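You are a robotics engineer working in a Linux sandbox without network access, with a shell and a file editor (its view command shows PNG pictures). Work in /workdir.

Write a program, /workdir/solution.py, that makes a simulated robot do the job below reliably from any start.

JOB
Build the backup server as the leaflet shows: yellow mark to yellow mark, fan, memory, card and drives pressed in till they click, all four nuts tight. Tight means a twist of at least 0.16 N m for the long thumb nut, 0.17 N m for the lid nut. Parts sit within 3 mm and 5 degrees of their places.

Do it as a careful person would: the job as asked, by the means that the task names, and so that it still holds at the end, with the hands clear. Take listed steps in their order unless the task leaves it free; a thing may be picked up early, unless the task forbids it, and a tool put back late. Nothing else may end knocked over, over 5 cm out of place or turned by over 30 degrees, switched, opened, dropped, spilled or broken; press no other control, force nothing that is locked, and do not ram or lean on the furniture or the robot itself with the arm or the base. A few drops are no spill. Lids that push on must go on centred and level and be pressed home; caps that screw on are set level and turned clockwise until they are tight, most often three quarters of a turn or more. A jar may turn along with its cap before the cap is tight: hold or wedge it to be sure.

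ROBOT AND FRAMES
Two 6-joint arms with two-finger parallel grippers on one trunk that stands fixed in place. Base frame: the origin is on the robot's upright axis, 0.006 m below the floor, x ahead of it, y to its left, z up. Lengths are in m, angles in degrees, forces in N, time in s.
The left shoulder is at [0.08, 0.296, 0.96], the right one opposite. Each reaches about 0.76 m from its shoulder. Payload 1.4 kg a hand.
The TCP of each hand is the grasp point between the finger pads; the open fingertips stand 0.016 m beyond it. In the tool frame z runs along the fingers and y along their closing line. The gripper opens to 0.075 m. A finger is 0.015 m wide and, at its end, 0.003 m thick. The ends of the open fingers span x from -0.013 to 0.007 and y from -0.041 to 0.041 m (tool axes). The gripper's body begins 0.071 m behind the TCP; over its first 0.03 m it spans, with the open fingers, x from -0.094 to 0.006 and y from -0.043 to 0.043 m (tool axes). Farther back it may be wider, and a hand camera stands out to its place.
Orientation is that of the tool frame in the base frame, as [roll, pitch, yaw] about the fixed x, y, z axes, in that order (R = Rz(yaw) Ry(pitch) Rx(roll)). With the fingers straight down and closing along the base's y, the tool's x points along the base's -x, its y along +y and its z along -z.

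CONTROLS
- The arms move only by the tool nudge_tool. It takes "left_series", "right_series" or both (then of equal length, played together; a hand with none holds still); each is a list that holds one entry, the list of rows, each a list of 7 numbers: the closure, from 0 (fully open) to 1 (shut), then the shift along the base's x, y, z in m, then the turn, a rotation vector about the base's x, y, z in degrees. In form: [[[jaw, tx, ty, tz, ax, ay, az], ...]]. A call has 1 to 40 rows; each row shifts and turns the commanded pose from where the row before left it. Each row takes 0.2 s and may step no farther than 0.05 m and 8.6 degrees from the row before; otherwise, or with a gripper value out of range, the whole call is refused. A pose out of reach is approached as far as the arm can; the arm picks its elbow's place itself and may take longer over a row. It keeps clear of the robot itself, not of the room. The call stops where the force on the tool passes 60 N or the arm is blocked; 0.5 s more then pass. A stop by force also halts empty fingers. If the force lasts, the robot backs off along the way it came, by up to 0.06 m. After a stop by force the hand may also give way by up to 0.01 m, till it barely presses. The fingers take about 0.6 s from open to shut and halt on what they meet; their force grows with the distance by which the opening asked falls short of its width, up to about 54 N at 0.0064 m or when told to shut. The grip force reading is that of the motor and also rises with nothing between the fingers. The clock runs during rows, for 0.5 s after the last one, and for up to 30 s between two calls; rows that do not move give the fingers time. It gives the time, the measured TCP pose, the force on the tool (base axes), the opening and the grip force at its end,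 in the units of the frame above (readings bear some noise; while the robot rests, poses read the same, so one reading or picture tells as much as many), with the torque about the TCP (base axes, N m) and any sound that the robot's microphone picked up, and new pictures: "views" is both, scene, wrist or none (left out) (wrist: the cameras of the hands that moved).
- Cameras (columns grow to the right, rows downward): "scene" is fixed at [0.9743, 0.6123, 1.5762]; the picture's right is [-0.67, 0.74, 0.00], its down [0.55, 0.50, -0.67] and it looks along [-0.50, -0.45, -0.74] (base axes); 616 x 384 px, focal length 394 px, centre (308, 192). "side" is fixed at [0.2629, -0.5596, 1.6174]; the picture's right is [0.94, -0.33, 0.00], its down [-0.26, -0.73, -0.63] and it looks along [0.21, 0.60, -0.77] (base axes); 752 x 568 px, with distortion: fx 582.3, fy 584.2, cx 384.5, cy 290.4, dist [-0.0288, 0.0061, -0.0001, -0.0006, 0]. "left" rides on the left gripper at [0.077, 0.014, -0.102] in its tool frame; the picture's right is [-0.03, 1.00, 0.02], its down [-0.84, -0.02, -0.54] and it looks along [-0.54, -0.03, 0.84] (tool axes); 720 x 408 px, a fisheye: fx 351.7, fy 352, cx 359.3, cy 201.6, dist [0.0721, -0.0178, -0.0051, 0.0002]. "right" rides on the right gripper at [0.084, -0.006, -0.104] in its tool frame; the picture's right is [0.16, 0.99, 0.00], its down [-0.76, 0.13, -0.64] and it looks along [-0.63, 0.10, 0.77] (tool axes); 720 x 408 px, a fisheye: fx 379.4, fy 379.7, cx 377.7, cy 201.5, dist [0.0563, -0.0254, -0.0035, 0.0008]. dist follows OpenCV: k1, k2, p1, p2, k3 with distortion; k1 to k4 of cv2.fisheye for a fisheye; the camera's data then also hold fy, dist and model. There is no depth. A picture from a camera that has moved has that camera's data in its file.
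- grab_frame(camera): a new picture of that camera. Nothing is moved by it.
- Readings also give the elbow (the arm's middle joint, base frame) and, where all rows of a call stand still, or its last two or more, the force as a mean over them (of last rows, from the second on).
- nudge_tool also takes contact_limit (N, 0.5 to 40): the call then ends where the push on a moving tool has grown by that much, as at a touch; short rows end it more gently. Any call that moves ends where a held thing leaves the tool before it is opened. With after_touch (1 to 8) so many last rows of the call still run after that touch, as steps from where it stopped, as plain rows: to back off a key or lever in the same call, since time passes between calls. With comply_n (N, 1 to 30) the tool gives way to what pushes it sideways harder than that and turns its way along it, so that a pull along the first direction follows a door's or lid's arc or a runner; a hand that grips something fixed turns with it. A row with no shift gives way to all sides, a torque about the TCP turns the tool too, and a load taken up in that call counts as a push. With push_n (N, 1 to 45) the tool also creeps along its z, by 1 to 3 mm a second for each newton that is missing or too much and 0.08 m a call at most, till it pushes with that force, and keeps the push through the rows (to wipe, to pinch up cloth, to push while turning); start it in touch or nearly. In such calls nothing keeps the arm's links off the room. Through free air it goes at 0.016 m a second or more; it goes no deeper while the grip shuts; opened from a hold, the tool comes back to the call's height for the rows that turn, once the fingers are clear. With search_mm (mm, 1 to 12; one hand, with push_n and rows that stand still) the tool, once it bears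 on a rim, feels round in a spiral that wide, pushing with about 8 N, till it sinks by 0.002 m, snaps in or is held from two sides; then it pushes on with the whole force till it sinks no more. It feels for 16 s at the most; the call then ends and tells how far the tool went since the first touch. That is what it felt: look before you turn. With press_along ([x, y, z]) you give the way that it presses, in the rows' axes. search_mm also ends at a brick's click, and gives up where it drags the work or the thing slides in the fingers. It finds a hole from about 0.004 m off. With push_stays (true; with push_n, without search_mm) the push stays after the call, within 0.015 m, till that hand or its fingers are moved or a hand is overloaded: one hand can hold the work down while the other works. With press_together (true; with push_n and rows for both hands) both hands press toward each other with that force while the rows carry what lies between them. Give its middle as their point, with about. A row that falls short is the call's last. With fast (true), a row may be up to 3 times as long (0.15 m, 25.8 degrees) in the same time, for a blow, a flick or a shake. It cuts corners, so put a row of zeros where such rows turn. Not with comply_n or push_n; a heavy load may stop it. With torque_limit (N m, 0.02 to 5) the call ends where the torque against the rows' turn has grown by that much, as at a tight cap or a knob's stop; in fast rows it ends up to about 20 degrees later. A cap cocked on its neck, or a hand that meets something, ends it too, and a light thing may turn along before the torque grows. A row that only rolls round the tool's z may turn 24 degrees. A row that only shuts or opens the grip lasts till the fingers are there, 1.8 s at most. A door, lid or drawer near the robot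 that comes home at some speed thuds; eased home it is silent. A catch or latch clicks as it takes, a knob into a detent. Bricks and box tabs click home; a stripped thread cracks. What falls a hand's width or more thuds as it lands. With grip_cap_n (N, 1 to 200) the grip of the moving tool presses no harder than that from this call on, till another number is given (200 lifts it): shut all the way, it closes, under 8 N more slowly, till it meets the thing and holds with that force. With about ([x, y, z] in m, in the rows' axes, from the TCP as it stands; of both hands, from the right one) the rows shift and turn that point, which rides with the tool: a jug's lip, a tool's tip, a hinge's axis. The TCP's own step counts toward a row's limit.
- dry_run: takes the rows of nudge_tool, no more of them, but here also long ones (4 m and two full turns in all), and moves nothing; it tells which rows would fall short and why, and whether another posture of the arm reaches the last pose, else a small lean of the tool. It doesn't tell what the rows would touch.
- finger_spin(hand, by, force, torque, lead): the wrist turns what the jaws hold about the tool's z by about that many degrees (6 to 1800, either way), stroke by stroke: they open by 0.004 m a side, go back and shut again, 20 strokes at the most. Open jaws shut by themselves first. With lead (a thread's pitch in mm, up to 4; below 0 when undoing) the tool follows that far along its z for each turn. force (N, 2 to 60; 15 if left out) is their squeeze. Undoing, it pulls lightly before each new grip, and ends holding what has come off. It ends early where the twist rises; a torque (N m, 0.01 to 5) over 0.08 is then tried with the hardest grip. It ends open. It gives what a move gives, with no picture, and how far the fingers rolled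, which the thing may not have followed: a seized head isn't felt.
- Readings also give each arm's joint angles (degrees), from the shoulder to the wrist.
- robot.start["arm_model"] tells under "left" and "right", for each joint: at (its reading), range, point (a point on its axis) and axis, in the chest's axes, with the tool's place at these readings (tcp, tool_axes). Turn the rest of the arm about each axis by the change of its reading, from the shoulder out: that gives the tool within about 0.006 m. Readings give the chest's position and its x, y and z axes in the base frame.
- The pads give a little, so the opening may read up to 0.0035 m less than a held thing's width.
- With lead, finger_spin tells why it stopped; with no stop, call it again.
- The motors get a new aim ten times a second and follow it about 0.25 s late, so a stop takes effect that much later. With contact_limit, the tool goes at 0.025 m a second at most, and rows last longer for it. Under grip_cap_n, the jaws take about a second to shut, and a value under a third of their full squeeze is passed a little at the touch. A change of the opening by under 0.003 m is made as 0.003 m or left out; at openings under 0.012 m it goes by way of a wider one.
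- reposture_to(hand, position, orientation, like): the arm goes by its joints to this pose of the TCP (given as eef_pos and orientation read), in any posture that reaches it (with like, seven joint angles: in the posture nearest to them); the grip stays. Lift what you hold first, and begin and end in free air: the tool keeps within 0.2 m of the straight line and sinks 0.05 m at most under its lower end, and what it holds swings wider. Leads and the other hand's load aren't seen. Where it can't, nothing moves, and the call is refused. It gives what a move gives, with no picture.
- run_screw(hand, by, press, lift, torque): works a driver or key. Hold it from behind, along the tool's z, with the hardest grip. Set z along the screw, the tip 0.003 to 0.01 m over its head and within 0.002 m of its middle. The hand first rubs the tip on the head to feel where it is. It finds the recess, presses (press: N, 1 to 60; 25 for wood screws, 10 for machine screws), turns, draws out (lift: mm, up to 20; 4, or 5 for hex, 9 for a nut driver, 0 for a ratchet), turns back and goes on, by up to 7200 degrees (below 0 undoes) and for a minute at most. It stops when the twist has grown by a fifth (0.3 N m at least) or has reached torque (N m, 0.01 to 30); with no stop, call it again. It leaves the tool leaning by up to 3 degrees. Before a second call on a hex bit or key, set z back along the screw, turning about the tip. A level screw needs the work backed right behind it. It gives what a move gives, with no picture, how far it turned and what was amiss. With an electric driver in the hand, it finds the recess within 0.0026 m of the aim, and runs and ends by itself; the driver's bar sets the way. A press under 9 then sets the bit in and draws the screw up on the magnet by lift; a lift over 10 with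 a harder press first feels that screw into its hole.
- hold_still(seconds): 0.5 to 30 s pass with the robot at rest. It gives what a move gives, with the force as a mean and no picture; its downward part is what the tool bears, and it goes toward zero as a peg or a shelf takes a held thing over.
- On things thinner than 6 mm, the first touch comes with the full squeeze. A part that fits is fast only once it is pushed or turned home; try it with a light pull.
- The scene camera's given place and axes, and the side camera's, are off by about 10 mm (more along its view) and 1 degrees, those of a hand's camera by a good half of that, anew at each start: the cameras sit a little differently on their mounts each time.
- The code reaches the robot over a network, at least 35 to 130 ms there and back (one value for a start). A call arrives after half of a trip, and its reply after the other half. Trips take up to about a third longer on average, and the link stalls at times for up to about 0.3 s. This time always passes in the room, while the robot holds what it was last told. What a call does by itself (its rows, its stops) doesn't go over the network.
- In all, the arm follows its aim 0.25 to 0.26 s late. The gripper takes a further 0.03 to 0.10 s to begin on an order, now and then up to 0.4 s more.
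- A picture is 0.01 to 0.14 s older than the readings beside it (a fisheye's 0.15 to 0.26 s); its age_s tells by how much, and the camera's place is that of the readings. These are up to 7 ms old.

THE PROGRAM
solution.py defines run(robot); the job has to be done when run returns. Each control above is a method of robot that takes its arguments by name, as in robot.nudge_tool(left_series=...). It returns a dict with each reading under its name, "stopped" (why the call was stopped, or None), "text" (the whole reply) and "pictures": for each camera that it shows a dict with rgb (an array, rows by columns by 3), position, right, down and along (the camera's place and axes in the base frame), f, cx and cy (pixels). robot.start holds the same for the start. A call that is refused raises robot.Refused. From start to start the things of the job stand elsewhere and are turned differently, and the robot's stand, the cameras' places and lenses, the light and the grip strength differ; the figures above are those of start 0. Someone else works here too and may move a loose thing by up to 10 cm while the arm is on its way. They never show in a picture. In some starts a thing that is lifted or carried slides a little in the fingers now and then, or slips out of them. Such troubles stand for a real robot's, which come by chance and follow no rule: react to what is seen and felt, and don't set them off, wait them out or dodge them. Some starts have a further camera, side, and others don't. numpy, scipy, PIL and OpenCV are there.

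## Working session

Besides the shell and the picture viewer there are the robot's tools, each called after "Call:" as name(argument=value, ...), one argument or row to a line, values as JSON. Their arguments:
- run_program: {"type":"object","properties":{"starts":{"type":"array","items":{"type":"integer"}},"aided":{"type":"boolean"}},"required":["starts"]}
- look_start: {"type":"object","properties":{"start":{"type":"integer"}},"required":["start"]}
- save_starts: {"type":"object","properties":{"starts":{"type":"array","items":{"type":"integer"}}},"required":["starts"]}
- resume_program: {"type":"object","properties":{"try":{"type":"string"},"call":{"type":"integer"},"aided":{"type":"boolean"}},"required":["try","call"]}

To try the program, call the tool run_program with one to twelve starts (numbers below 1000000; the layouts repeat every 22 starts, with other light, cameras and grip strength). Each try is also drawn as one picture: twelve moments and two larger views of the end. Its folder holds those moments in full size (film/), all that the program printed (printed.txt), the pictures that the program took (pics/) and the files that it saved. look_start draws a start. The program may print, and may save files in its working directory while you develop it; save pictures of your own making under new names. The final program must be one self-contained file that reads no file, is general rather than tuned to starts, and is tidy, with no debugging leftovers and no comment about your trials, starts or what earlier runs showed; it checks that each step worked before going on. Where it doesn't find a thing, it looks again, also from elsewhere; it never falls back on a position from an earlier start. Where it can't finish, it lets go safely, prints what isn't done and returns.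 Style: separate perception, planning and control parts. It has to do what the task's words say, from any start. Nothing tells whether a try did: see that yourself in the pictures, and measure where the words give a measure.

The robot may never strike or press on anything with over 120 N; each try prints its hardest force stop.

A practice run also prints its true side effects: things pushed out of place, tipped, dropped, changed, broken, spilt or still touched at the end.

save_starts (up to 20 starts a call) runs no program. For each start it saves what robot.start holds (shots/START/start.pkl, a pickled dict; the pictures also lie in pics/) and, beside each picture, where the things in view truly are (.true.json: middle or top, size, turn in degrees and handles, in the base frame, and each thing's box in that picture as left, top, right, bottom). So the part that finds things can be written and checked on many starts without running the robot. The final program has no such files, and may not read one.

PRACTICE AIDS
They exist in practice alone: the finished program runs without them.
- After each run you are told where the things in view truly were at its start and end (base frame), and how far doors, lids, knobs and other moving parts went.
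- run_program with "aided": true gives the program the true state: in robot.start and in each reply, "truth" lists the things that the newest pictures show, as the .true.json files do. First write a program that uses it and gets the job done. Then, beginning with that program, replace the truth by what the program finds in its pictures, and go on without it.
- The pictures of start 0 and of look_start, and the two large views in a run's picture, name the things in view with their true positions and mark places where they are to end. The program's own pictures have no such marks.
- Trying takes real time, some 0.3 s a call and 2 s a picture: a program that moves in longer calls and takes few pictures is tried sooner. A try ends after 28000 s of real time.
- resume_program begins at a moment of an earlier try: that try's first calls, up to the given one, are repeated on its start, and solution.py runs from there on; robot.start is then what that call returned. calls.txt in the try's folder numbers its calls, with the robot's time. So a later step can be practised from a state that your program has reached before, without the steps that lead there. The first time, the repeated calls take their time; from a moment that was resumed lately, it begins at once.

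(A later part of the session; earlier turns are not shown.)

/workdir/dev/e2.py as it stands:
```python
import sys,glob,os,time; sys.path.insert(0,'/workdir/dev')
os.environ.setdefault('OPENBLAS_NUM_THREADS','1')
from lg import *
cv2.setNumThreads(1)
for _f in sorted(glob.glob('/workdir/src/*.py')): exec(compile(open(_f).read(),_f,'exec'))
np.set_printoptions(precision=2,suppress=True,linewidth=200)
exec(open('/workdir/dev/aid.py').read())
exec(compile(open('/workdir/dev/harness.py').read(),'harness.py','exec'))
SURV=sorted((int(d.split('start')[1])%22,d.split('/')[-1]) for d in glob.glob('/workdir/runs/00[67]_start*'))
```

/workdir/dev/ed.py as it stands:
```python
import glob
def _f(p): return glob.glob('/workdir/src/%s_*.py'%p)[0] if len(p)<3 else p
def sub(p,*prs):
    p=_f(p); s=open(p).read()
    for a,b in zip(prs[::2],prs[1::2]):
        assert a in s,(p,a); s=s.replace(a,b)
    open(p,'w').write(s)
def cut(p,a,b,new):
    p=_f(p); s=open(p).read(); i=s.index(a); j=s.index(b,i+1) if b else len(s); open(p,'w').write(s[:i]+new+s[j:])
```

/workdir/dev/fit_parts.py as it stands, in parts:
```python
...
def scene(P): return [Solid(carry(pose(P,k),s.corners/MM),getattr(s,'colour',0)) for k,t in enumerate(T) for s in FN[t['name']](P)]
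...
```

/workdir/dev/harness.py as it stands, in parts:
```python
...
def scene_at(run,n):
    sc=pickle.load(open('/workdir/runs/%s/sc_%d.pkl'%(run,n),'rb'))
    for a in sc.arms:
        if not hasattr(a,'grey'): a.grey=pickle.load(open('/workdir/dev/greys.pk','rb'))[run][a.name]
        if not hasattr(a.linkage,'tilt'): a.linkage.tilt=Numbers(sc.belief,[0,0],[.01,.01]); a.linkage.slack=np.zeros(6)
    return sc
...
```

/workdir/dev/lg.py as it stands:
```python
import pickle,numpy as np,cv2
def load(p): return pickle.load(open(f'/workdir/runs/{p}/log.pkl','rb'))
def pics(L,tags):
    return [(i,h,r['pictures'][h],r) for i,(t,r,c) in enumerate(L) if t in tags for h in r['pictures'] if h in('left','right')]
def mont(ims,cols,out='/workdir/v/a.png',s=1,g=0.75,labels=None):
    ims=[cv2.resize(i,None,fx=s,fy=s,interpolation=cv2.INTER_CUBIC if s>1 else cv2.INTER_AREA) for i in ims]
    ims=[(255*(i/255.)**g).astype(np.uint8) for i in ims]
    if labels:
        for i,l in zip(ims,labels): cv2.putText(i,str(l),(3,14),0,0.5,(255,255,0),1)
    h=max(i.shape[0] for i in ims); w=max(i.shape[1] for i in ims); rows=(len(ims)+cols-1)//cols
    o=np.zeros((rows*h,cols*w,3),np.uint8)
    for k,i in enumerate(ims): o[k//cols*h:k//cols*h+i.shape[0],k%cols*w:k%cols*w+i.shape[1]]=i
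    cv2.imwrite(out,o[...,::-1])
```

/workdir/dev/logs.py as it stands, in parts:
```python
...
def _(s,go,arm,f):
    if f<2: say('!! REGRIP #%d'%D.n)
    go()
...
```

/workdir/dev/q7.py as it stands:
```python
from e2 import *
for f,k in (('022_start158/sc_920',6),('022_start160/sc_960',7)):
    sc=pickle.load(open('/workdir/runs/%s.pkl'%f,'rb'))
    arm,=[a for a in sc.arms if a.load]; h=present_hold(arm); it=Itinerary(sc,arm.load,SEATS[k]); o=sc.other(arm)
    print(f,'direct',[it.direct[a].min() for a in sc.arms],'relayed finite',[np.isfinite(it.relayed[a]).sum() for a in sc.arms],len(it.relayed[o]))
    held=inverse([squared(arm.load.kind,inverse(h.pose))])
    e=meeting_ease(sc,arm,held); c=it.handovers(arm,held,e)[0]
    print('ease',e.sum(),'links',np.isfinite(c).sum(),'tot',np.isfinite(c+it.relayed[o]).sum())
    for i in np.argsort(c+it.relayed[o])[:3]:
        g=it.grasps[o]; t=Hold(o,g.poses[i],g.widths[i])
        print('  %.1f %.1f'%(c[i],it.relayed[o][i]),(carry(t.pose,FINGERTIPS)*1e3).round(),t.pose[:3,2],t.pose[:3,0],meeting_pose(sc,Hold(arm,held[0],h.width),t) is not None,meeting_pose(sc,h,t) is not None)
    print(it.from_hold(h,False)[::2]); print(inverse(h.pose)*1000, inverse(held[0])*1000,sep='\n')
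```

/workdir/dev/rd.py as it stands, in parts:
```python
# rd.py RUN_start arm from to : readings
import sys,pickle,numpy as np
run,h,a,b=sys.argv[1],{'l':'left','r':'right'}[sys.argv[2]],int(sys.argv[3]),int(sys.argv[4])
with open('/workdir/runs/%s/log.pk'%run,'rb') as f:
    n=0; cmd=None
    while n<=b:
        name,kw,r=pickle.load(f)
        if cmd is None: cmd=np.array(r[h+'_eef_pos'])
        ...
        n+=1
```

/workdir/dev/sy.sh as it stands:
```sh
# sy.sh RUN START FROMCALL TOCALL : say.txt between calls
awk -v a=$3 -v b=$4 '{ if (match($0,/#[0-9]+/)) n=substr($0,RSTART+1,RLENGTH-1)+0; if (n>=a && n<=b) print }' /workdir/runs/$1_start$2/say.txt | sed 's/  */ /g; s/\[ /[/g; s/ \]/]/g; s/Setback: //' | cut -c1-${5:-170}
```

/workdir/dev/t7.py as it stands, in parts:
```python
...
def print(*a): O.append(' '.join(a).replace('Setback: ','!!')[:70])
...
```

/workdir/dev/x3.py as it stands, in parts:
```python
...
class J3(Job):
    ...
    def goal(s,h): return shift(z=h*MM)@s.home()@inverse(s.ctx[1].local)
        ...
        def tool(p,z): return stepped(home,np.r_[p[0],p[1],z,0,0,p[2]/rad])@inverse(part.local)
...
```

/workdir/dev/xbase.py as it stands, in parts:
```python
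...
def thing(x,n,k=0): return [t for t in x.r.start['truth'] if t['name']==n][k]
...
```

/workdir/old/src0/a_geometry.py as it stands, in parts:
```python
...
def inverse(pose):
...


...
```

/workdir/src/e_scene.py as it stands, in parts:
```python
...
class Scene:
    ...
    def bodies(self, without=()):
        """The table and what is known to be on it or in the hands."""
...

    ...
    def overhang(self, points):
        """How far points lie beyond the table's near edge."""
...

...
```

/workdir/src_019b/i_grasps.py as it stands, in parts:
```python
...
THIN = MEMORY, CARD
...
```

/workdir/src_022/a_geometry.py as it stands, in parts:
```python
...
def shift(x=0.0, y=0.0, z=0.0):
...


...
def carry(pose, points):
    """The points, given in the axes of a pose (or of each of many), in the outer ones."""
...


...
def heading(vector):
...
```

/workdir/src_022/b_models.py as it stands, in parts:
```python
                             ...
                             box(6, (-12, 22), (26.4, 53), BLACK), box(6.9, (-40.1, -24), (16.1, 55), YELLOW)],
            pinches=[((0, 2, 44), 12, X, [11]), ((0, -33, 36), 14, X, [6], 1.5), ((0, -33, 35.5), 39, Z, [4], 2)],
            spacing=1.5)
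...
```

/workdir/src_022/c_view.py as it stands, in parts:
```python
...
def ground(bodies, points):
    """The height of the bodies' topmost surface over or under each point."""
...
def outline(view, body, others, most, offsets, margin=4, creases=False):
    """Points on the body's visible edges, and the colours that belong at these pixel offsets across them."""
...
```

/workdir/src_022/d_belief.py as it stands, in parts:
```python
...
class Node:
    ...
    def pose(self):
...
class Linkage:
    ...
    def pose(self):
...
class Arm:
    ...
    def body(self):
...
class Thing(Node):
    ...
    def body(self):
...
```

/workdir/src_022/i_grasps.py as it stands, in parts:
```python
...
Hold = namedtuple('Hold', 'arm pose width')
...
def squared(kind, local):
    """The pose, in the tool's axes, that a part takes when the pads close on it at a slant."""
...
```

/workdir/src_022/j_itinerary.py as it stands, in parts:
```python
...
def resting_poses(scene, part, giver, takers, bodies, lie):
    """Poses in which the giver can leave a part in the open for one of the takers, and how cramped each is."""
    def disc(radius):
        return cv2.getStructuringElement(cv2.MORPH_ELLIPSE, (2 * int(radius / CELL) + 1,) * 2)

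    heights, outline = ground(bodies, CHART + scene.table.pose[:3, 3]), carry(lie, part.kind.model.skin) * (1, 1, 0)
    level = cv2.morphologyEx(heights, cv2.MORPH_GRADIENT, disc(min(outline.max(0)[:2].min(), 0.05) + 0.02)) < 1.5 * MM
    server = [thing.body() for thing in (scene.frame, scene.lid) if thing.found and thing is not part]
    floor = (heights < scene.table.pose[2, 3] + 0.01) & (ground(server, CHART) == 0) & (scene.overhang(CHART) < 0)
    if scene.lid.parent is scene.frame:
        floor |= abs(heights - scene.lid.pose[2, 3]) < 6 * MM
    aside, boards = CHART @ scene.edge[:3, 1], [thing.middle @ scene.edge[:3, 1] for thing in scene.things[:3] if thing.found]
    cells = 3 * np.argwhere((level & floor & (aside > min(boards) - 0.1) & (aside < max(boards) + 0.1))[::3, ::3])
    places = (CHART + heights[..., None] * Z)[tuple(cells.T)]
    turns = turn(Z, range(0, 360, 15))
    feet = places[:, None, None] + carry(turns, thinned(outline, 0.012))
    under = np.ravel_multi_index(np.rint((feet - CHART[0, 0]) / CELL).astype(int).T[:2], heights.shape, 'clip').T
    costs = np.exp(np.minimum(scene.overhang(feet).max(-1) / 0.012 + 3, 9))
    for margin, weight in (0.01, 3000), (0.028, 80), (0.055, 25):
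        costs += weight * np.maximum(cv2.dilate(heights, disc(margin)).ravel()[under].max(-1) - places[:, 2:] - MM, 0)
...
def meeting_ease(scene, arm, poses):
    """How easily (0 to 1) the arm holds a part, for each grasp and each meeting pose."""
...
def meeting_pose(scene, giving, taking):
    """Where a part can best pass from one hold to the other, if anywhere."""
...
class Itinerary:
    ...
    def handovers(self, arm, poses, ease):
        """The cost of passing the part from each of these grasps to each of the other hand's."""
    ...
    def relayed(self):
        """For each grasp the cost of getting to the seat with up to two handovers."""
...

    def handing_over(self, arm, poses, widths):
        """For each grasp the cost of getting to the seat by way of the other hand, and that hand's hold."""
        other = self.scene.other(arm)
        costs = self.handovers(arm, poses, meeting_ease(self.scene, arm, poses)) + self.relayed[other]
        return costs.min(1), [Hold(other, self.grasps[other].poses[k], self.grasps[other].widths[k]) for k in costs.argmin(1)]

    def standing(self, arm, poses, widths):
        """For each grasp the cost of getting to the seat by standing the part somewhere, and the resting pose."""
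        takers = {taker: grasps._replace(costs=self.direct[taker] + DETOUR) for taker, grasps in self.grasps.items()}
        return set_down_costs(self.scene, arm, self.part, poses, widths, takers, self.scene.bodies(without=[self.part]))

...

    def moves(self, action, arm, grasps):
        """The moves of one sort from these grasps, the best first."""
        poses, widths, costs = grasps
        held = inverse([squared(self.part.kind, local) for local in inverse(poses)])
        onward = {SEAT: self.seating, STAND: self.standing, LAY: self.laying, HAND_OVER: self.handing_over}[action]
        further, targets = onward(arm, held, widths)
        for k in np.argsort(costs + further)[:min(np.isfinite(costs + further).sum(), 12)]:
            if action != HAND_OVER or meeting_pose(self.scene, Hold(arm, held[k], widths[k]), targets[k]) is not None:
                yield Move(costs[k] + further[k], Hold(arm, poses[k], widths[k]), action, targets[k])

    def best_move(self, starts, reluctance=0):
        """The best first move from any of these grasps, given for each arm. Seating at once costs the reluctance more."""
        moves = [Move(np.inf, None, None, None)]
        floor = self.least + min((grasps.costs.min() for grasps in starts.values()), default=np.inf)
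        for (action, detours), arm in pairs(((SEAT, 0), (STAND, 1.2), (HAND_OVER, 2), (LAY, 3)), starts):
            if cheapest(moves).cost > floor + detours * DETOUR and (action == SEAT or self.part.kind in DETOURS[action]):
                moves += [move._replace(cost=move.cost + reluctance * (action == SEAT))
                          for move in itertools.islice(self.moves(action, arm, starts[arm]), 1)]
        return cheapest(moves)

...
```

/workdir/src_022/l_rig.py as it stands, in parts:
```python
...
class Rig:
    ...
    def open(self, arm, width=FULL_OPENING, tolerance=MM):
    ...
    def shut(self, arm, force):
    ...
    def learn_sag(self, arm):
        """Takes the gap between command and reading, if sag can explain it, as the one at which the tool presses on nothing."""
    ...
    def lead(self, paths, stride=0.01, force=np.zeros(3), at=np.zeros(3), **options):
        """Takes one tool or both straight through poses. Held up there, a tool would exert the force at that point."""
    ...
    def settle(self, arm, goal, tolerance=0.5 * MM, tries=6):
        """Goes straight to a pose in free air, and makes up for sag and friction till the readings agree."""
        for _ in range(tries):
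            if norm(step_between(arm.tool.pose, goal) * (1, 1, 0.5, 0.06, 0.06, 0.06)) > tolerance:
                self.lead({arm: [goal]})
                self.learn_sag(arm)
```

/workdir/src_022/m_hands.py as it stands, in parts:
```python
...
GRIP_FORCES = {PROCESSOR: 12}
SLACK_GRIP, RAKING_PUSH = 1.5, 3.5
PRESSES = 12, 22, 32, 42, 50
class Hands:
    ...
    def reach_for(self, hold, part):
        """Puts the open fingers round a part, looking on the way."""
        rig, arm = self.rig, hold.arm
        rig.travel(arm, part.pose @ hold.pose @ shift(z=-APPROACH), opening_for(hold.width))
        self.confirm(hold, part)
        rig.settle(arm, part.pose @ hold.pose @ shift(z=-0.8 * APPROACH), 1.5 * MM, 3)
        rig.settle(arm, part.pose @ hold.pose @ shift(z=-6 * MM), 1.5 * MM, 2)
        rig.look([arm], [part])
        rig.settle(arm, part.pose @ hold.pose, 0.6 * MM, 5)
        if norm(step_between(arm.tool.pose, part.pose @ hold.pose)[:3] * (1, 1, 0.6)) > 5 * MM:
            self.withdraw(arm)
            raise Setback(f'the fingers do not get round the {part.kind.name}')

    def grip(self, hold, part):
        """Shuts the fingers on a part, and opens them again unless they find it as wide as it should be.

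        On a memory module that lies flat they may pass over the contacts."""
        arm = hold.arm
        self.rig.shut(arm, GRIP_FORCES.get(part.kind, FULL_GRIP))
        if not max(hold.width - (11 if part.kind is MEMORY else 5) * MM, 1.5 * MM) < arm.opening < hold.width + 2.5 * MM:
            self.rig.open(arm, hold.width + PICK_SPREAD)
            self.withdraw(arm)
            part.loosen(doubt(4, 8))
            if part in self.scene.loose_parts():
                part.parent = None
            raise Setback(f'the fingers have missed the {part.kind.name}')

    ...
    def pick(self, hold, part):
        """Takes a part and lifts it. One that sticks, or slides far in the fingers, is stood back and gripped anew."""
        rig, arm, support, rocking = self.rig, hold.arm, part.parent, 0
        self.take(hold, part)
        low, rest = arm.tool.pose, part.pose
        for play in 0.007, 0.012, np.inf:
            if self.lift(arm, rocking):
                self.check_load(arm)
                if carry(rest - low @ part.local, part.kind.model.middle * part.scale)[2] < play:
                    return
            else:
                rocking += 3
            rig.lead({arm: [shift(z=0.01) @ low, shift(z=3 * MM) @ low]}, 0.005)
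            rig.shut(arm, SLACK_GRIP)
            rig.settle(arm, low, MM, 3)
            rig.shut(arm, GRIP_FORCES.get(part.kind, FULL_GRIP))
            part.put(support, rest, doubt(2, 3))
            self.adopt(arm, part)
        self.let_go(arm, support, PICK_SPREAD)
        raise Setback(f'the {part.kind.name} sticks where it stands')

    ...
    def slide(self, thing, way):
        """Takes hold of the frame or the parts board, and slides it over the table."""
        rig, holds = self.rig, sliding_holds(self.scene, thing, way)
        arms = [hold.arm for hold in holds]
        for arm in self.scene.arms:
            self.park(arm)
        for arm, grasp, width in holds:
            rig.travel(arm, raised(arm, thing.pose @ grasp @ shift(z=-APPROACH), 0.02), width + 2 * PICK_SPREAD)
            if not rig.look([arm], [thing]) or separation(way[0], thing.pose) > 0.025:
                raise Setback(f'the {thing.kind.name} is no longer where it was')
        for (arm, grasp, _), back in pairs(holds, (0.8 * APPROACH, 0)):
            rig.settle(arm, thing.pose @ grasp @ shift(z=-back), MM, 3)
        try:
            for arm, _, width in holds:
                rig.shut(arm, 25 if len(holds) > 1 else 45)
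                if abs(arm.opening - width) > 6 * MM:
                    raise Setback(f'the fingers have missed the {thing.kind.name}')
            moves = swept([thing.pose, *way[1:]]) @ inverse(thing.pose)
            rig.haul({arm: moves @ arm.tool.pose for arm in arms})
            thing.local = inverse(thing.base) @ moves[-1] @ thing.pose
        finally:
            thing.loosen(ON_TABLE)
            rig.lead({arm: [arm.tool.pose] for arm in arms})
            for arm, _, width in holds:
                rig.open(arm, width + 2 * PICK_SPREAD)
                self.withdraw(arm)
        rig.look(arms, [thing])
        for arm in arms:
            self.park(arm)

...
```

```bash
cd /workdir/dev && sh sy.sh 022 163 43 46 150|head -3; python rd.py 022_start163 l 32 43 | cut -c1-120; python - <<'E'
from e2 import *
for k in (31,33,34,43):
    try: sc=scene_at('022_start163',k)
    except Exception: continue
    print(k,sc.lid.pose[:3,3].round(4).tolist(),heading(sc.lid.pose[:,0]),sc.scale,sc.lid_board.pose[:3,3].round(3).tolist(),sc.table.pose[2,3])
E
sh sy.sh 022 163 622 636 150 | grep -v ' look'; sh sy.sh 022 162 550 563 150 | grep -v ' look'; python rd.py 022_start163 r 628 634 | cut -c1-120
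```

```text
 #43 look l:nut 0.82/101 d1.9
* set down #43 [0.41 0.36 0.75] off [2. -0. -0.] (2, 2, 0)
 #46 look l:frame 0.87/336 d1.1
32 [-52.7 241.4  -2.8] [404.3 359.5 793.2] [2.1, -0.4, -0.1] [-0.01, 0.03, 0.06] 19.0
35 [  0.7   3.  -18.2] [407.5 364.3 780.1] [1.7, 0.0, 2.2] [0.02, 0.08, -0.01] 19.0
36 [-2.6 -3.3 -4.9] [402.3 362.4 773.3] [-2.3, -0.3, 0.8] [0.0, -0.02, -0.02] 19.0
37 [ 2.7 -1.4  2.1] [403.9 361.5 773.1] [-5.7, 0.1, 1.3] [-0.04, -0.06, -0.01] 19.0
38 [ 0.9 -0.5 -7.1] [406.1 361.7 768.7] [-1.0, -0.1, 1.0] [0.02, 0.03, -0.03] 19.0
39 [-2.  -0.8 -1.7] [406.  360.8 767. ] [-1.0, -0.9, 1.5] [0.08, 0.0, 0.02] 19.0
40 [3.2 0.6 2.7] [407.8 359.9 767.7] [4.7, 0.3, -1.3] [0.0, 0.1, -0.02] 19.0
41 [0. 0. 0.] [407.4 360.  767.6] [-1.5, 0.3, 0.3] [-0.01, -0.03, 0.02] 37.0
42 [ 1.1 -0.9 39.5] [405.8 360.3 805.8] [-0.7, -0.1, -4.1] [0.0, -0.04, 0.01] 37.0
31 [0.5336, 0.2713, 0.7445] 172.07015841132443 0.9256298065381515 [0.52, 0.273, 0.738] 0.7382393372489945
33 [0.5336, 0.2713, 0.7445] 172.07002785449575 0.9256222072580227 [0.52, 0.273, 0.738] 0.7382415980633745
34 [0.5345, 0.2731, 0.7452] 171.8256223500918 0.9258476575350323 [0.519, 0.273, 0.738] 0.7378817438110179
43 [0.5345, 0.2731, 0.7453] 171.82556921550253 0.9258433266502238 [0.519, 0.273, 0.738] 0.7378829919677958
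 was [-0.4 1.6 4.9] est [-0.3 0.3 6.1 0.1 0.2 0.7] true [-0.1 -0. 7.3 0. 0.]
 press -12.0 [-0.1 0.6 -0.2 -0.3 0.3 0.1] [-0.8 -2.3 11.5]
 press -22.0 [-1. 0.5 -3.4 -0.4 0.8 0.1] [-0.7 -0.9 18.7]
 press -32.0 [-5. -1.4 -10.1 -0.8 1.9 0.2] [0.4 1. 28.6]
 #632 nudge_tool stopped in row 4 (right hand): the force on the tool passed its limit at 63 N (the readings are from after the stop); the commanded p
 pressed #633 True 
 was [-0.3 0.1 0.8] est [-0.3 0.4 0.5 0.4 0.5 0.5] true [-0.1 -0. 1.9 0. 0.]
 was [0.8 0.8 6.4] est [0.4 0.3 7.5 -0. -0. -0.4] true [0. 0.8 7.6 -1. 0.]
 press -12.0 [-0. -0. -0.8 -0.1 0.2 -0.] [-2.9 -2.4 11.6]
 press -22.0 [-0.5 -0.5 -3.8 -0.3 0.4 -0.1] [-1.4 -2.1 20.3]
 #560 nudge_tool stopped in row 4 (right hand): the force on the tool passed its limit at 60 N (the readings are from after the stop); the commanded p
 pressed #561 True 
 was [0.1 -0.1 1.3] est [0.5 -0.2 0.5 -0.2 0.1 -0.1] true [0. 0.8 0.9 0. 0.]
629 [-13.3  -6.2 -10. ] [ 397.4 -127.6  811.5] [-0.8, -2.3, 11.5] [0.04, -0.04, 0.02] 10.1
630 [-21.2 -11.  -19.4] [ 397.  -128.7  808.4] [-0.7, -0.9, 18.7] [-0.07, -0.02, 0.04] 10.1
631 [-22.  -10.6 -16.8] [ 393.  -131.   801.6] [0.4, 1.0, 28.6] [-0.12, 0.03, -0.13] 10.1
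632 [-22.  -11.2 -14.3] [ 398.2 -127.6  806.5] [-0.3, -1.3, 4.1] [0.08, -0.29, -0.02] 10.1
633 [5.6 1.8 8.8] [ 398.9 -128.   807.2] [3.7, 1.5, -0.5] [-0.07, 0.21, 0.04] 10.1
```

```bash
cd /workdir/dev && grep -n "def lid_solids" -A8 ../src/b_models.py | cut -c1-150; grep -n "^LID_BOARD\|^CELL\|^CHART" ../src/*.py | cut -c1-170; python - <<'E'
from e2 import *
sc=scene_at('022_start163',31)
p=sc.arms[0].load
h=ground(sc.bodies(without=[p]),CHART+sc.table.pose[:3,3])
i,j=np.rint((np.array([.406,.36,0])-CHART[0,0])/CELL).astype(int)[:2]
print(((h[i-12:i+13:2,j-12:j+13:2]-sc.table.pose[2,3])*1e3).round().astype(int))
E
```

```text
90:def lid_solids():
91-    solids = [box(130, 98, (0.9, 4), WHITE), box(45.3, 6.5, (17.8, 30), BLACK)]
92-    for a in SIDES:
93-        solids.append(box((a * 34.5, a * 45.3), 5.6, (4, 17.8), BLACK))
94-        solids += [box((x - 1.75, x + 1.75), (a * 33.2, a * 76.8), (4, 4.1), BLACK, plain=abs(x) < 90) for x in range(-90, 91, 10)]
95-    return solids
96-
97-
98-def parts_board_solids():
../src/b_models.py:112:LID_BOARD = Kind('lid board', [box(110, 160, (0, 8.3), WOOD)], (0, 180), spacing=4)
../src/f_charts.py:7:CELL = 0.004
../src/f_charts.py:8:CHART = np.stack(np.meshgrid(np.arange(0.1, 0.93, CELL), np.arange(-0.7, 0.7, CELL), 0, indexing='ij'), -1)[:, :, 0]
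[[0 0 0 0 0 0 0 0 0 0 0 0 0]
 [0 0 0 0 0 0 0 0 0 0 0 0 0]
 [8 8 8 8 8 8 0 0 0 0 0 0 0]
 [8 8 8 8 8 8 8 8 8 8 8 0 0]
 [8 8 8 8 8 8 8 8 8 8 8 0 0]
 [8 8 8 8 8 8 8 8 8 8 8 0 0]
 [8 8 8 8 8 8 8 8 8 8 8 0 0]
 [8 8 8 8 8 8 8 8 8 8 8 0 0]
 [8 8 8 8 8 8 8 8 8 8 0 0 0]
 [8 8 8 8 8 8 8 8 8 8 0 0 0]
 [8 8 8 8 8 8 8 8 8 8 0 0 0]
 [8 8 8 8 8 8 8 8 8 8 0 0 0]
 [8 8 8 8 8 8 8 8 8 8 0 0 0]]
```

```bash
cd /workdir/dev && PYTHONPATH=. python - <<'E'
from ed import *
cut('j','    heights, outline = ground(','    aside, boards','''    closed, outline = scene.lid.parent is scene.frame, carry(lie, part.kind.model.skin) * (1, 1, 0)
    server = [thing.body() for thing in (scene.frame, scene.lid) if thing.found and thing is not part and not closed]
    heights = ground(bodies, CHART + scene.table.pose[:3, 3]) + 0.02 * (ground(server, CHART) > 0)
    level = cv2.morphologyEx(heights, cv2.MORPH_GRADIENT, disc(min(outline.max(0)[:2].min(), 0.05) + 0.02)) < 1.5 * MM
    floor = (heights < scene.table.pose[2, 3] + 0.01) & (scene.overhang(CHART) < 0)
    floor |= closed & (abs(heights - scene.lid.pose[2, 3]) < 6 * MM)
''')
cut('j','    def handing_over(','    def standing(','''    def handing_over(self, arm, poses, widths):
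        """For each grasp the costs of getting to the seat by way of each of the other hand's holds, and these holds."""
        other = self.scene.other(arm)
        costs = self.handovers(arm, poses, meeting_ease(self.scene, arm, poses)) + self.relayed[other]
        return costs, [[Hold(other, pose, width) for pose, width, _ in zip(*self.grasps[other])]] * len(poses)

''')
cut('j','    def moves(','    def best_move(','''    def moves(self, action, arm, grasps):
        """The moves of one sort from these grasps, the best first."""
        poses, widths, costs = grasps
        held = poses if arm.load else inverse([squared(self.part.kind, local) for local in inverse(poses)])
        onward = {SEAT: self.seating, STAND: self.standing, LAY: self.laying, HAND_OVER: self.handing_over}[action]
        further, targets = onward(arm, held, widths)
        costs = costs[:, None] + further.reshape(len(costs), -1)
        for k, way in zip(*np.unravel_index(np.argsort(costs, None)[:min(np.isfinite(costs).sum(), 40)], costs.shape)):
            target = targets[k][way] if action == HAND_OVER else targets[k]
            if action != HAND_OVER or meeting_pose(self.scene, Hold(arm, held[k], widths[k]), target) is not None:
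                yield Move(costs[k, way], Hold(arm, poses[k], widths[k]), action, target)

''')
sub('b','((0, -33, 35.5), 39, Z, [4], 2)','((0, -33, 34), 43, Z, [4], 2)')
sub('m','''        On a memory module that lies flat they may pass over the contacts."""''','''        On a thin part that lies flat they may pass over the contacts."""''',
'(11 if part.kind is MEMORY else 5) * MM','(11 if part.kind in THIN and hold.width > 0.02 else 5) * MM')
E
python q7.py | grep hand; grep -n "def squared" -B1 -A7 ../src/i_grasps.py >/dev/null; sh sy.sh 022 160 612 637 150 | grep -v checkp; python rd.py 022_start160 r 622 632 | cut -c1-130; python tp.py 022_start160 "server parts board" | cut -c1-400
```

```text
(np.float64(14.10779698605246), 'hand over')
(np.float64(13.46245138362829), 'hand over')
 pressed #612 True 
 #613 look r:frame 0.81/149 d0.5 l:frame 0.67/208 d0.2 l:sink 0.84/134 d0.5 r:sink 0.86/92 d0.3 r:fan 0.78/105 d5.3 l:fan 0.50/123 d3.0
 was [-1.3 0.4 1.4] est [-0.7 0.3 1.3 0.4 1.6 0.5] true [1.1 1.2 0.9 90. 0.]
* => fan est 0.0 0.0 0.0 true [1.1 1.2 0.9 90. 0.] click True
 step return_board 
 step bring_frame 
 step bring_board 
 #620 look r:board 1.00/89 d0.3
 #635 look r:board 1.00/81 d6.4
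* slid #636 board [0.46 -0.18 -101.64] [0.47 -0.21 -83.64] off [-6. -2. 0.]
* STEP 5 memory module
* pick #636 modul r(lean 20 off 3 wedge 0) slant 21
622 [-0.4 -1.8 -1.3] [364.3 -67.3 788.2] [2.9, 3.1, -0.2] [-0.02, 0.08, 0.02] 52.7
623 [-1.   1.9  1.7] [363.3 -66.9 787.8] [0.1, 1.8, -0.4] [-0.01, -0.03, 0.04] 52.7
624 [ -0.3  -3.8 -26.1] [363.8 -69.3 763.5] [3.4, 5.0, 0.2] [0.02, 0.08, -0.06] 52.7
625 [-0.9 -1.5 -1.7] [363.6 -69.3 763.4] [1.0, 1.8, 2.2] [0.05, 0.04, -0.09] 52.7
626 [-0.7 -1.5 -1.6] [363.4 -69.2 763.3] [1.2, 1.4, 1.9] [0.06, 0.06, 0.0] 52.7
627 [0. 0. 0.] [362.5 -70.  763.6] [-1.9, -0.5, 2.1] [0.14, -0.17, 0.06] 23.2
628 [-16.4 -62.7  -0.2] [ 346.6 -129.8  762.8] [1.7, 4.1, 3.1] [0.1, 0.13, -0.31] 23.2
629 [ 0.5 -1.6 -0. ] [ 347.  -132.1  762.5] [1.4, 2.9, 2.2] [0.22, -0.2, -0.26] 23.2
630 [ 0.2  0.  -0. ] [ 346.8 -132.5  762.4] [-1.7, 0.9, 3.6] [0.17, -0.15, -0.43] 23.2
631 [-1.1  1.2  0. ] [ 346.2 -132.2  762.8] [0.8, 1.3, 1.8] [-0.11, 0.03, -0.09] 23.2
632 [0. 0. 0.] [ 349.1 -132.8  762.9] [1.1, 0.0, 1.4] [0.03, 0.03, -0.03] 53.0
#0 [0.449, -0.169, 0.75] 0; #628 [0.457, -0.201, 0.75] 0; #972 [0.435, -0.199, 0.75] 0; #1106 [0.441, -0.168, 0.75] 0; #1110 [0.445, -0.161, 0.75] 0; 
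```

```bash
cd /workdir/dev && python tp.py 020_start137 "backup drive" | cut -c1-330; python tp.py 020_start137 "server parts board" | cut -c1-300;  grep "slid.*board" ../runs/020_start137/say.txt | head -2; diff <(sed -n '/def slide/,/def withdraw/p' ../src_020/m_hands.py) <(sed -n '/def slide/,/def withdraw/p' ../src/m_hands.py)
```

```text
#0 [0.596, -0.165, 0.784] 0; #0 [0.657, -0.16, 0.784] 0; #640 [0.483, -0.151, 0.784] 0; #640 [0.544, -0.146, 0.784] 0; #961 [0.588, -0.17, 0.784] 0; #961 [0.649, -0.166, 0.784] 0; #965 [0.708, -0.176, 0.746] 90; #979 [0.547, -0.176, 0.784] 0; #980 [0.465, -0.149, 0.784] 0; #1028 [0.458, -0.143, 0.811] 1; #1030 [0.513, 0.065, 0.8
#0 [0.508, -0.184, 0.755] 0; #640 [0.394, -0.17, 0.755] 0; #961 [0.499, -0.186, 0.755] 0; #979 [0.469, -0.222, 0.755] 0; #980 [0.415, -0.224, 0.755] 0; #1120 [0.451, -0.205, 0.755] 0; #1125 [0.507, -0.176, 0.755] 0; 
* slid #648 board [  0.51  -0.17 -98.83] [  0.39  -0.16 -98.83] off [2. 0. 1.]
* slid #969 board [  0.39  -0.16 -98.08] [  0.51  -0.17 -98.83] off [-1. -6. -2.]
```

```bash
cd /workdir/dev && python rd.py 020_start137 r 959 967 | cut -c1-130;  python rd.py 020_start137 r 638 646 | cut -c1-130; python rd.py 022_start157 r 872 878 | cut -c1-130
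```

```text
872 [43.5 10.9 -1.2] [ 373.6 -135.5  768.9] [2.6, 1.6, -1.4] [-0.01, 0.07, -0.03] 0.0
873 [0. 0. 0.] [ 375.3 -135.2  768.5] [2.6, 0.4, -1.7] [0.01, 0.08, 0.0] 0.0
874 [0. 0. 0.] [ 385.2 -134.3  770.2] [1.1, -0.5, 0.1] [-0.04, -0.13, 0.04] 53.1
875 [18.1 -7.3 38.8] [ 392.7 -141.7  805.6] [-1.0, 0.2, -0.8] [0.01, 0.0, -0.01] 53.1
876 [0. 0. 0.] [ 393.8 -141.7  806.3] [-1.0, -0.6, -0.1] [0.04, -0.03, 0.01] 60.2
877 [ 1.  -0.1 36.3] [ 394.5 -141.7  841.3] [0.3, 0.2, -0.6] [0.08, -0.03, -0.05] 60.2
878 [-121.6 -292.6  150.7] [ 275.3 -433.8  992. ] [0.2, 0.1, -2.1] [-0.03, -0.02, -0.03] 60.2
```

```bash
cd /workdir/dev && python rd.py 020_start137 l 959 967 | cut -c1-130;  python rd.py 020_start137 l 638 646 | cut -c1-130; python rd.py 022_start157 r 866 871 | cut -c1-130; python tp.py 022_start157 "server parts board"; sed -n '/^def parts_board_solids/,/^LID_BOARD/p' ../src/b_models.py | cut -c1-170
```

```text
959 [ 0.1  2.1 -1.9] [288.6 -84.3 773.2] [2.4, -5.5, 3.0] [0.13, 0.13, 0.04] 54.4
960 [0. 0. 0.] [287.6 -83.7 772.8] [-1.1, 2.6, 2.3] [-0.07, 0.19, 0.02] 24.0
961 [122.3 -13.8  -0.7] [408.4 -97.5 772.6] [-6.3, 7.0, 2.5] [-0.21, -0.3, -0.06] 24.0
962 [3.  0.9 0. ] [410.2 -98.1 772.2] [-8.6, 7.6, 0.9] [-0.19, -0.23, -0.18] 24.0
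963 [1.1 1.5 0.1] [410.3 -98.  772.5] [0.4, -3.8, 3.1] [0.15, -0.03, -0.24] 24.0
964 [-5.  -4.1 -1.1] [409.9 -98.9 772.2] [-10.2, 10.4, 1.8] [-0.26, -0.37, 0.03] 24.0
965 [0. 0. 0.] [409.1 -97.6 772.7] [-2.9, 2.3, 1.6] [0.05, -0.06, 0.02] 53.9
966 [ 1.7  7.  38.2] [409.  -87.2 797.7] [-0.1, -1.5, -1.0] [-0.02, 0.03, -0.01] 54.0
967 [ 2.6 -3.3 12.9] [412.3 -90.5 812.2] [9.4, -11.7, -0.3] [0.06, 0.05, 0.01] 54.0
638 [-0.4  1.9 -1.7] [413.8 -96.4 773.2] [-6.7, 8.4, 1.4] [0.0, -0.06, 0.09] 53.9
639 [0. 0. 0.] [412.8 -97.2 773.4] [-0.9, 1.1, 1.9] [-0.08, -0.22, 0.0] 24.0
640 [-1.248e+02  1.540e+01  1.000e-01] [292.  -84.5 773.6] [4.1, -4.2, 2.2] [0.34, 0.27, -0.02] 24.0
641 [-2.7  0.9 -0.4] [290.3 -83.8 773.8] [3.4, -3.0, 2.4] [0.33, 0.38, -0.04] 24.0
642 [-0.8 -0.4  0.2] [290.2 -83.8 774. ] [2.9, -3.3, 0.5] [0.08, 0.1, 0.02] 24.0
643 [4.3 0.  1.3] [290.6 -83.4 773.8] [2.8, -1.4, 1.9] [0.24, 0.21, -0.02] 24.0
644 [0. 0. 0.] [293.  -84.9 774.8] [2.2, -3.0, 1.1] [0.02, -0.04, 0.0] 54.0
645 [ 4.5  7.4 38.1] [288.4 -70.8 803.3] [-3.1, 2.8, -0.3] [0.01, -0.01, 0.1] 54.0
646 [ 6.4 -5.   9.3] [292.8 -73.8 812.3] [0.6, -1.2, -2.6] [-0.06, -0.04, 0.05] 54.0
866 [ 0.6 -0.9  1.2] [ 337.  -160.9  789.5] [1.5, 0.3, 0.7] [0.03, 0.0, 0.02] 52.2
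867 [ -0.1   5.2 -27.1] [ 339.1 -156.2  766.4] [-3.1, -2.6, 6.7] [-0.08, 0.18, 0.06] 52.2
868 [-2.2  0.4 -3.8] [ 339.1 -156.5  766.2] [-3.2, -2.0, 8.1] [-0.13, 0.22, 0.0] 52.2
869 [-2.3  0.7 -3.6] [ 338.8 -156.   766. ] [1.1, -2.8, 10.5] [-0.16, 0.35, 0.13] 52.2
870 [0. 0. 0.] [ 337.7 -154.7  765.7] [0.1, -3.5, 10.1] [-0.02, 0.13, -0.01] 22.1
871 [66.4 19.  -2.3] [ 342.9 -153.4  766.1] [-10.6, -9.1, 19.6] [-0.19, -0.28, -0.06] 22.7
#0 [0.502, -0.218, 0.755] 0; #758 [0.449, -0.231, 0.755] 0; #759 [0.438, -0.232, 0.755] 0; #905 [0.445, -0.224, 0.755] 0; #906 [0.466, -0.218, 0.755] 0; #907 [0.483, -0.214, 0.755] 0; #908 [0.493, -0.212, 0.755] 0; 
def parts_board_solids():
    solids = [box(120, 150, (0, 8), WOOD), box((-95, -73), (-117, -95), (8, 16), WOOD, plain=True)]
    racks = (-40, 45, 1.2, 6), (0, 45, 1.2, 6), (40, 12, 1.3, 8), (82, 35, 5.4, 20), (124, 35, 5.4, 20)
    for (y, span, gap, height), a, b in pairs(racks, SIDES, SIDES):
        x = -35 + a * span
        solids.append(box((x - 4, x + 4), (y + b * gap, y + b * (gap + 4.3)), (8, 8 + height), WOOD, plain=True))
    return solids


ANY_TURN = range(0, 360, 20)
FRAME = Kind('server frame', frame_solids(), spacing=2.5,
             pinches=[((a * 120, b * 88, 72), 10, turn(Z, yaw)[:3, 0], [10])
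                      for a, b, yaw in pairs(SIDES, SIDES, range(0, 180, 30))])
PARTS_BOARD = Kind('parts board', parts_board_solids(), (0, 180), [((-84, -106, 13), 22, line, [4.5]) for line in (X, Y)], 4)
LID_BOARD = Kind('lid board', [box(110, 160, (0, 8.3), WOOD)], (0, 180), spacing=4)
```

```bash
cd /workdir/dev && PYTHONPATH=. python - <<'E'
from ed import *
sub('l','''                self.lead({arm: [goal]})
                self.learn_sag(arm)
''','''                self.lead({arm: [goal]})
                self.learn_sag(arm)

    def nestle(self, arm, goal, tolerance, tries):
        """Settles at a pose where the fingertips may come to bear on something, without mistaking that for sag."""
        sag = self.sag[arm]
        self.settle(arm, goal, tolerance, tries)
        if arm.tool.pose[2, 3] > goal[2, 3] and arm.force[2] > 3:
            self.sag[arm] = sag
''')
sub('m','rig.settle(arm, part.pose @ hold.pose, 0.6 * MM, 5)','rig.nestle(arm, part.pose @ hold.pose, 0.6 * MM, 5)',
'rig.settle(arm, low, MM, 3)','rig.nestle(arm, low, MM, 3)',
'''            rig.settle(arm, thing.pose @ grasp @ shift(z=-back), MM, 3)
''','''            rig.nestle(arm, thing.pose @ grasp @ shift(z=-back), MM, 3)
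''','''                rig.shut(arm, 25 if len(holds) > 1 else 45)
''','''                for force in (25,) if len(holds) > 1 else (GENTLE_GRIP, 45):
                    rig.shut(arm, force)
''','''            for arm, _, width in holds:
                rig.open(arm, width + 2 * PICK_SPREAD)
''','''            for arm, _, width in holds:
                rig.shut(arm, SLACK_GRIP)
                rig.open(arm, width + 2 * PICK_SPREAD)
''','SLACK_GRIP, RAKING_PUSH = 1.5, 3.5','SLACK_GRIP, GENTLE_GRIP, RAKING_PUSH = 1.5, 6, 3.5')
sub('logs.py',"if f<2: say","if f<2 and arm.load: say")
E
python rd.py 022_start158 r 906 913 | cut -c1-130; sh sy.sh 022 162 830 862 150 | grep -v "checkp\| look"; python rd.py 022_start158 r 803 816 | cut -c1-130
```

```text
906 [ 1.   3.6 -3.6] [ 506.8 -228.3  776.1] [-3.6, -1.7, 2.8] [-0.13, -0.09, -0.04] 53.7
907 [ 0.5  1.8 -3. ] [ 507.9 -227.8  775.9] [0.0, -3.8, 3.2] [-0.16, -0.03, -0.11] 53.5
908 [-0.6  1.3 -2.8] [ 507.9 -227.5  775.6] [0.9, -3.1, 5.9] [-0.16, -0.01, -0.06] 53.5
909 [-0.6  1.  -2.5] [ 509.  -225.1  774.7] [-2.1, -0.7, 2.3] [0.06, 0.05, 0.05] 53.7
910 [-1.6 -3.1 -1.4] [ 509.8 -223.9  773.9] [2.7, -1.3, 3.9] [-0.13, 0.02, -0.02] 53.7
911 [0. 0. 0.] [ 509.5 -224.   773.6] [-1.7, 0.6, 4.7] [-0.11, 0.09, 0.01] 32.4
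912 [ 0.3  0.  36. ] [ 502.5 -224.2  791.2] [-2.3, -0.4, -2.5] [0.09, -0.11, 0.04] 32.4
913 [ -0.3   0.3 -33.2] [ 508.7 -224.2  775.9] [-2.4, 0.6, 4.8] [-0.06, 0.09, -0.01] 32.4
 was [0. 3. 4.6] est [1.4 2.7 5.3 -1.1 -1.8 -0.6] true [0.5 1.2 2.8 0. 6.]
 strokes 1 z 4.9
 was [1.1 3.2 4.9] est [1.3 2.7 5.6 -0.8 -2. -0.7] true [0.5 1.2 2.8 0. 6.]
 strokes 1 z 5.6
 was [1.1 2.8 5.6] est [0.8 2.8 5. -0.2 -0.9 -0.7] true [0.5 1.2 2.8 0. 6.]
* => modul est 0.2 1.7 5.6 true [0.5 1.2 2.8 0. 5.] click True
!! #838 the memory module is not home yet.
 miss [-0.9 0.7 1.4 -0.3 -0.5 0.]
 width 5.9/6.8 51.0
 vantage True el 36 d 0.41 apart 92 cpu 0.3
 was [-4.4 1.4 1.2] est [-4.4 3.3 2. 7. -3.4 -0.7] true [0.4 -0.7 2.8 0. 3.]
 strokes 1 z 3.3
 was [-5.3 -0.9 3.3] est [-0.3 3.1 3.4 0.3 0.1 -0.3] true [0.5 1.2 2.8 0. 6.]
 press -12.0 [-0.8 -0.2 -1.7 0.3 0.8 -0.] [-4.6 3.4 12.4]
 pressed #860 True 
 was [-2.3 3.9 3.7] est [0.2 3.5 2.4 1. 0.3 -0.3] true [0.5 1.2 2.8 0. 5.]
803 [6.7 2.3 9.5] [483.   53.8 837. ] [1.1, 1.2, -0.3] [-0.05, -0.02, -0.02] 5.7
804 [ -4.   -3.1 -12.7] [480.1  50.9 825.3] [-2.8, -1.8, 0.3] [-0.01, -0.01, -0.02] 5.7
805 [-1.4 -1.3 -2.7] [475.7  46.6 814.6] [-9.2, -7.8, -0.3] [-0.02, -0.11, 0.01] 5.7
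806 [1.3 1.1 5.9] [478.8  49.2 822.8] [6.5, 5.4, -2.7] [-0.09, 0.08, -0.04] 5.7
808 [3.5 3.8 8.2] [482.4  54.4 836.1] [2.2, 2.0, -2.3] [-0.05, 0.06, 0.06] 5.7
809 [-1.8 -2.4 -9.3] [479.7  49.6 822.7] [-7.0, -4.6, -0.2] [-0.01, -0.11, -0.02] 5.7
810 [0.3 0.3 1.7] [481.4  51.4 827.8] [-1.3, -1.2, 0.6] [0.02, -0.06, -0.01] 5.7
811 [-1.9 -1.6 -4.6] [479.   49.6 821.6] [-4.3, -3.6, 1.8] [0.01, -0.11, 0.0] 5.7
813 [ 4.3  6.  10.2] [484.9  53.9 832.3] [-0.8, -1.0, 1.0] [0.0, 0.02, 0.02] 5.7
814 [-2.5 -0.7 -3.8] [480.7  52.2 822.1] [4.3, 3.1, -1.9] [-0.01, 0.07, -0.01] 5.7
815 [0.2 1.  5.5] [480.7  53.6 828.2] [-5.9, -5.0, -0.5] [0.07, -0.09, 0.05] 5.7
816 [ 0.9 -2.1 -1.8] [483.5  52.8 833.6] [-4.7, -4.6, 1.2] [0.05, -0.06, -0.02] 5.7
```

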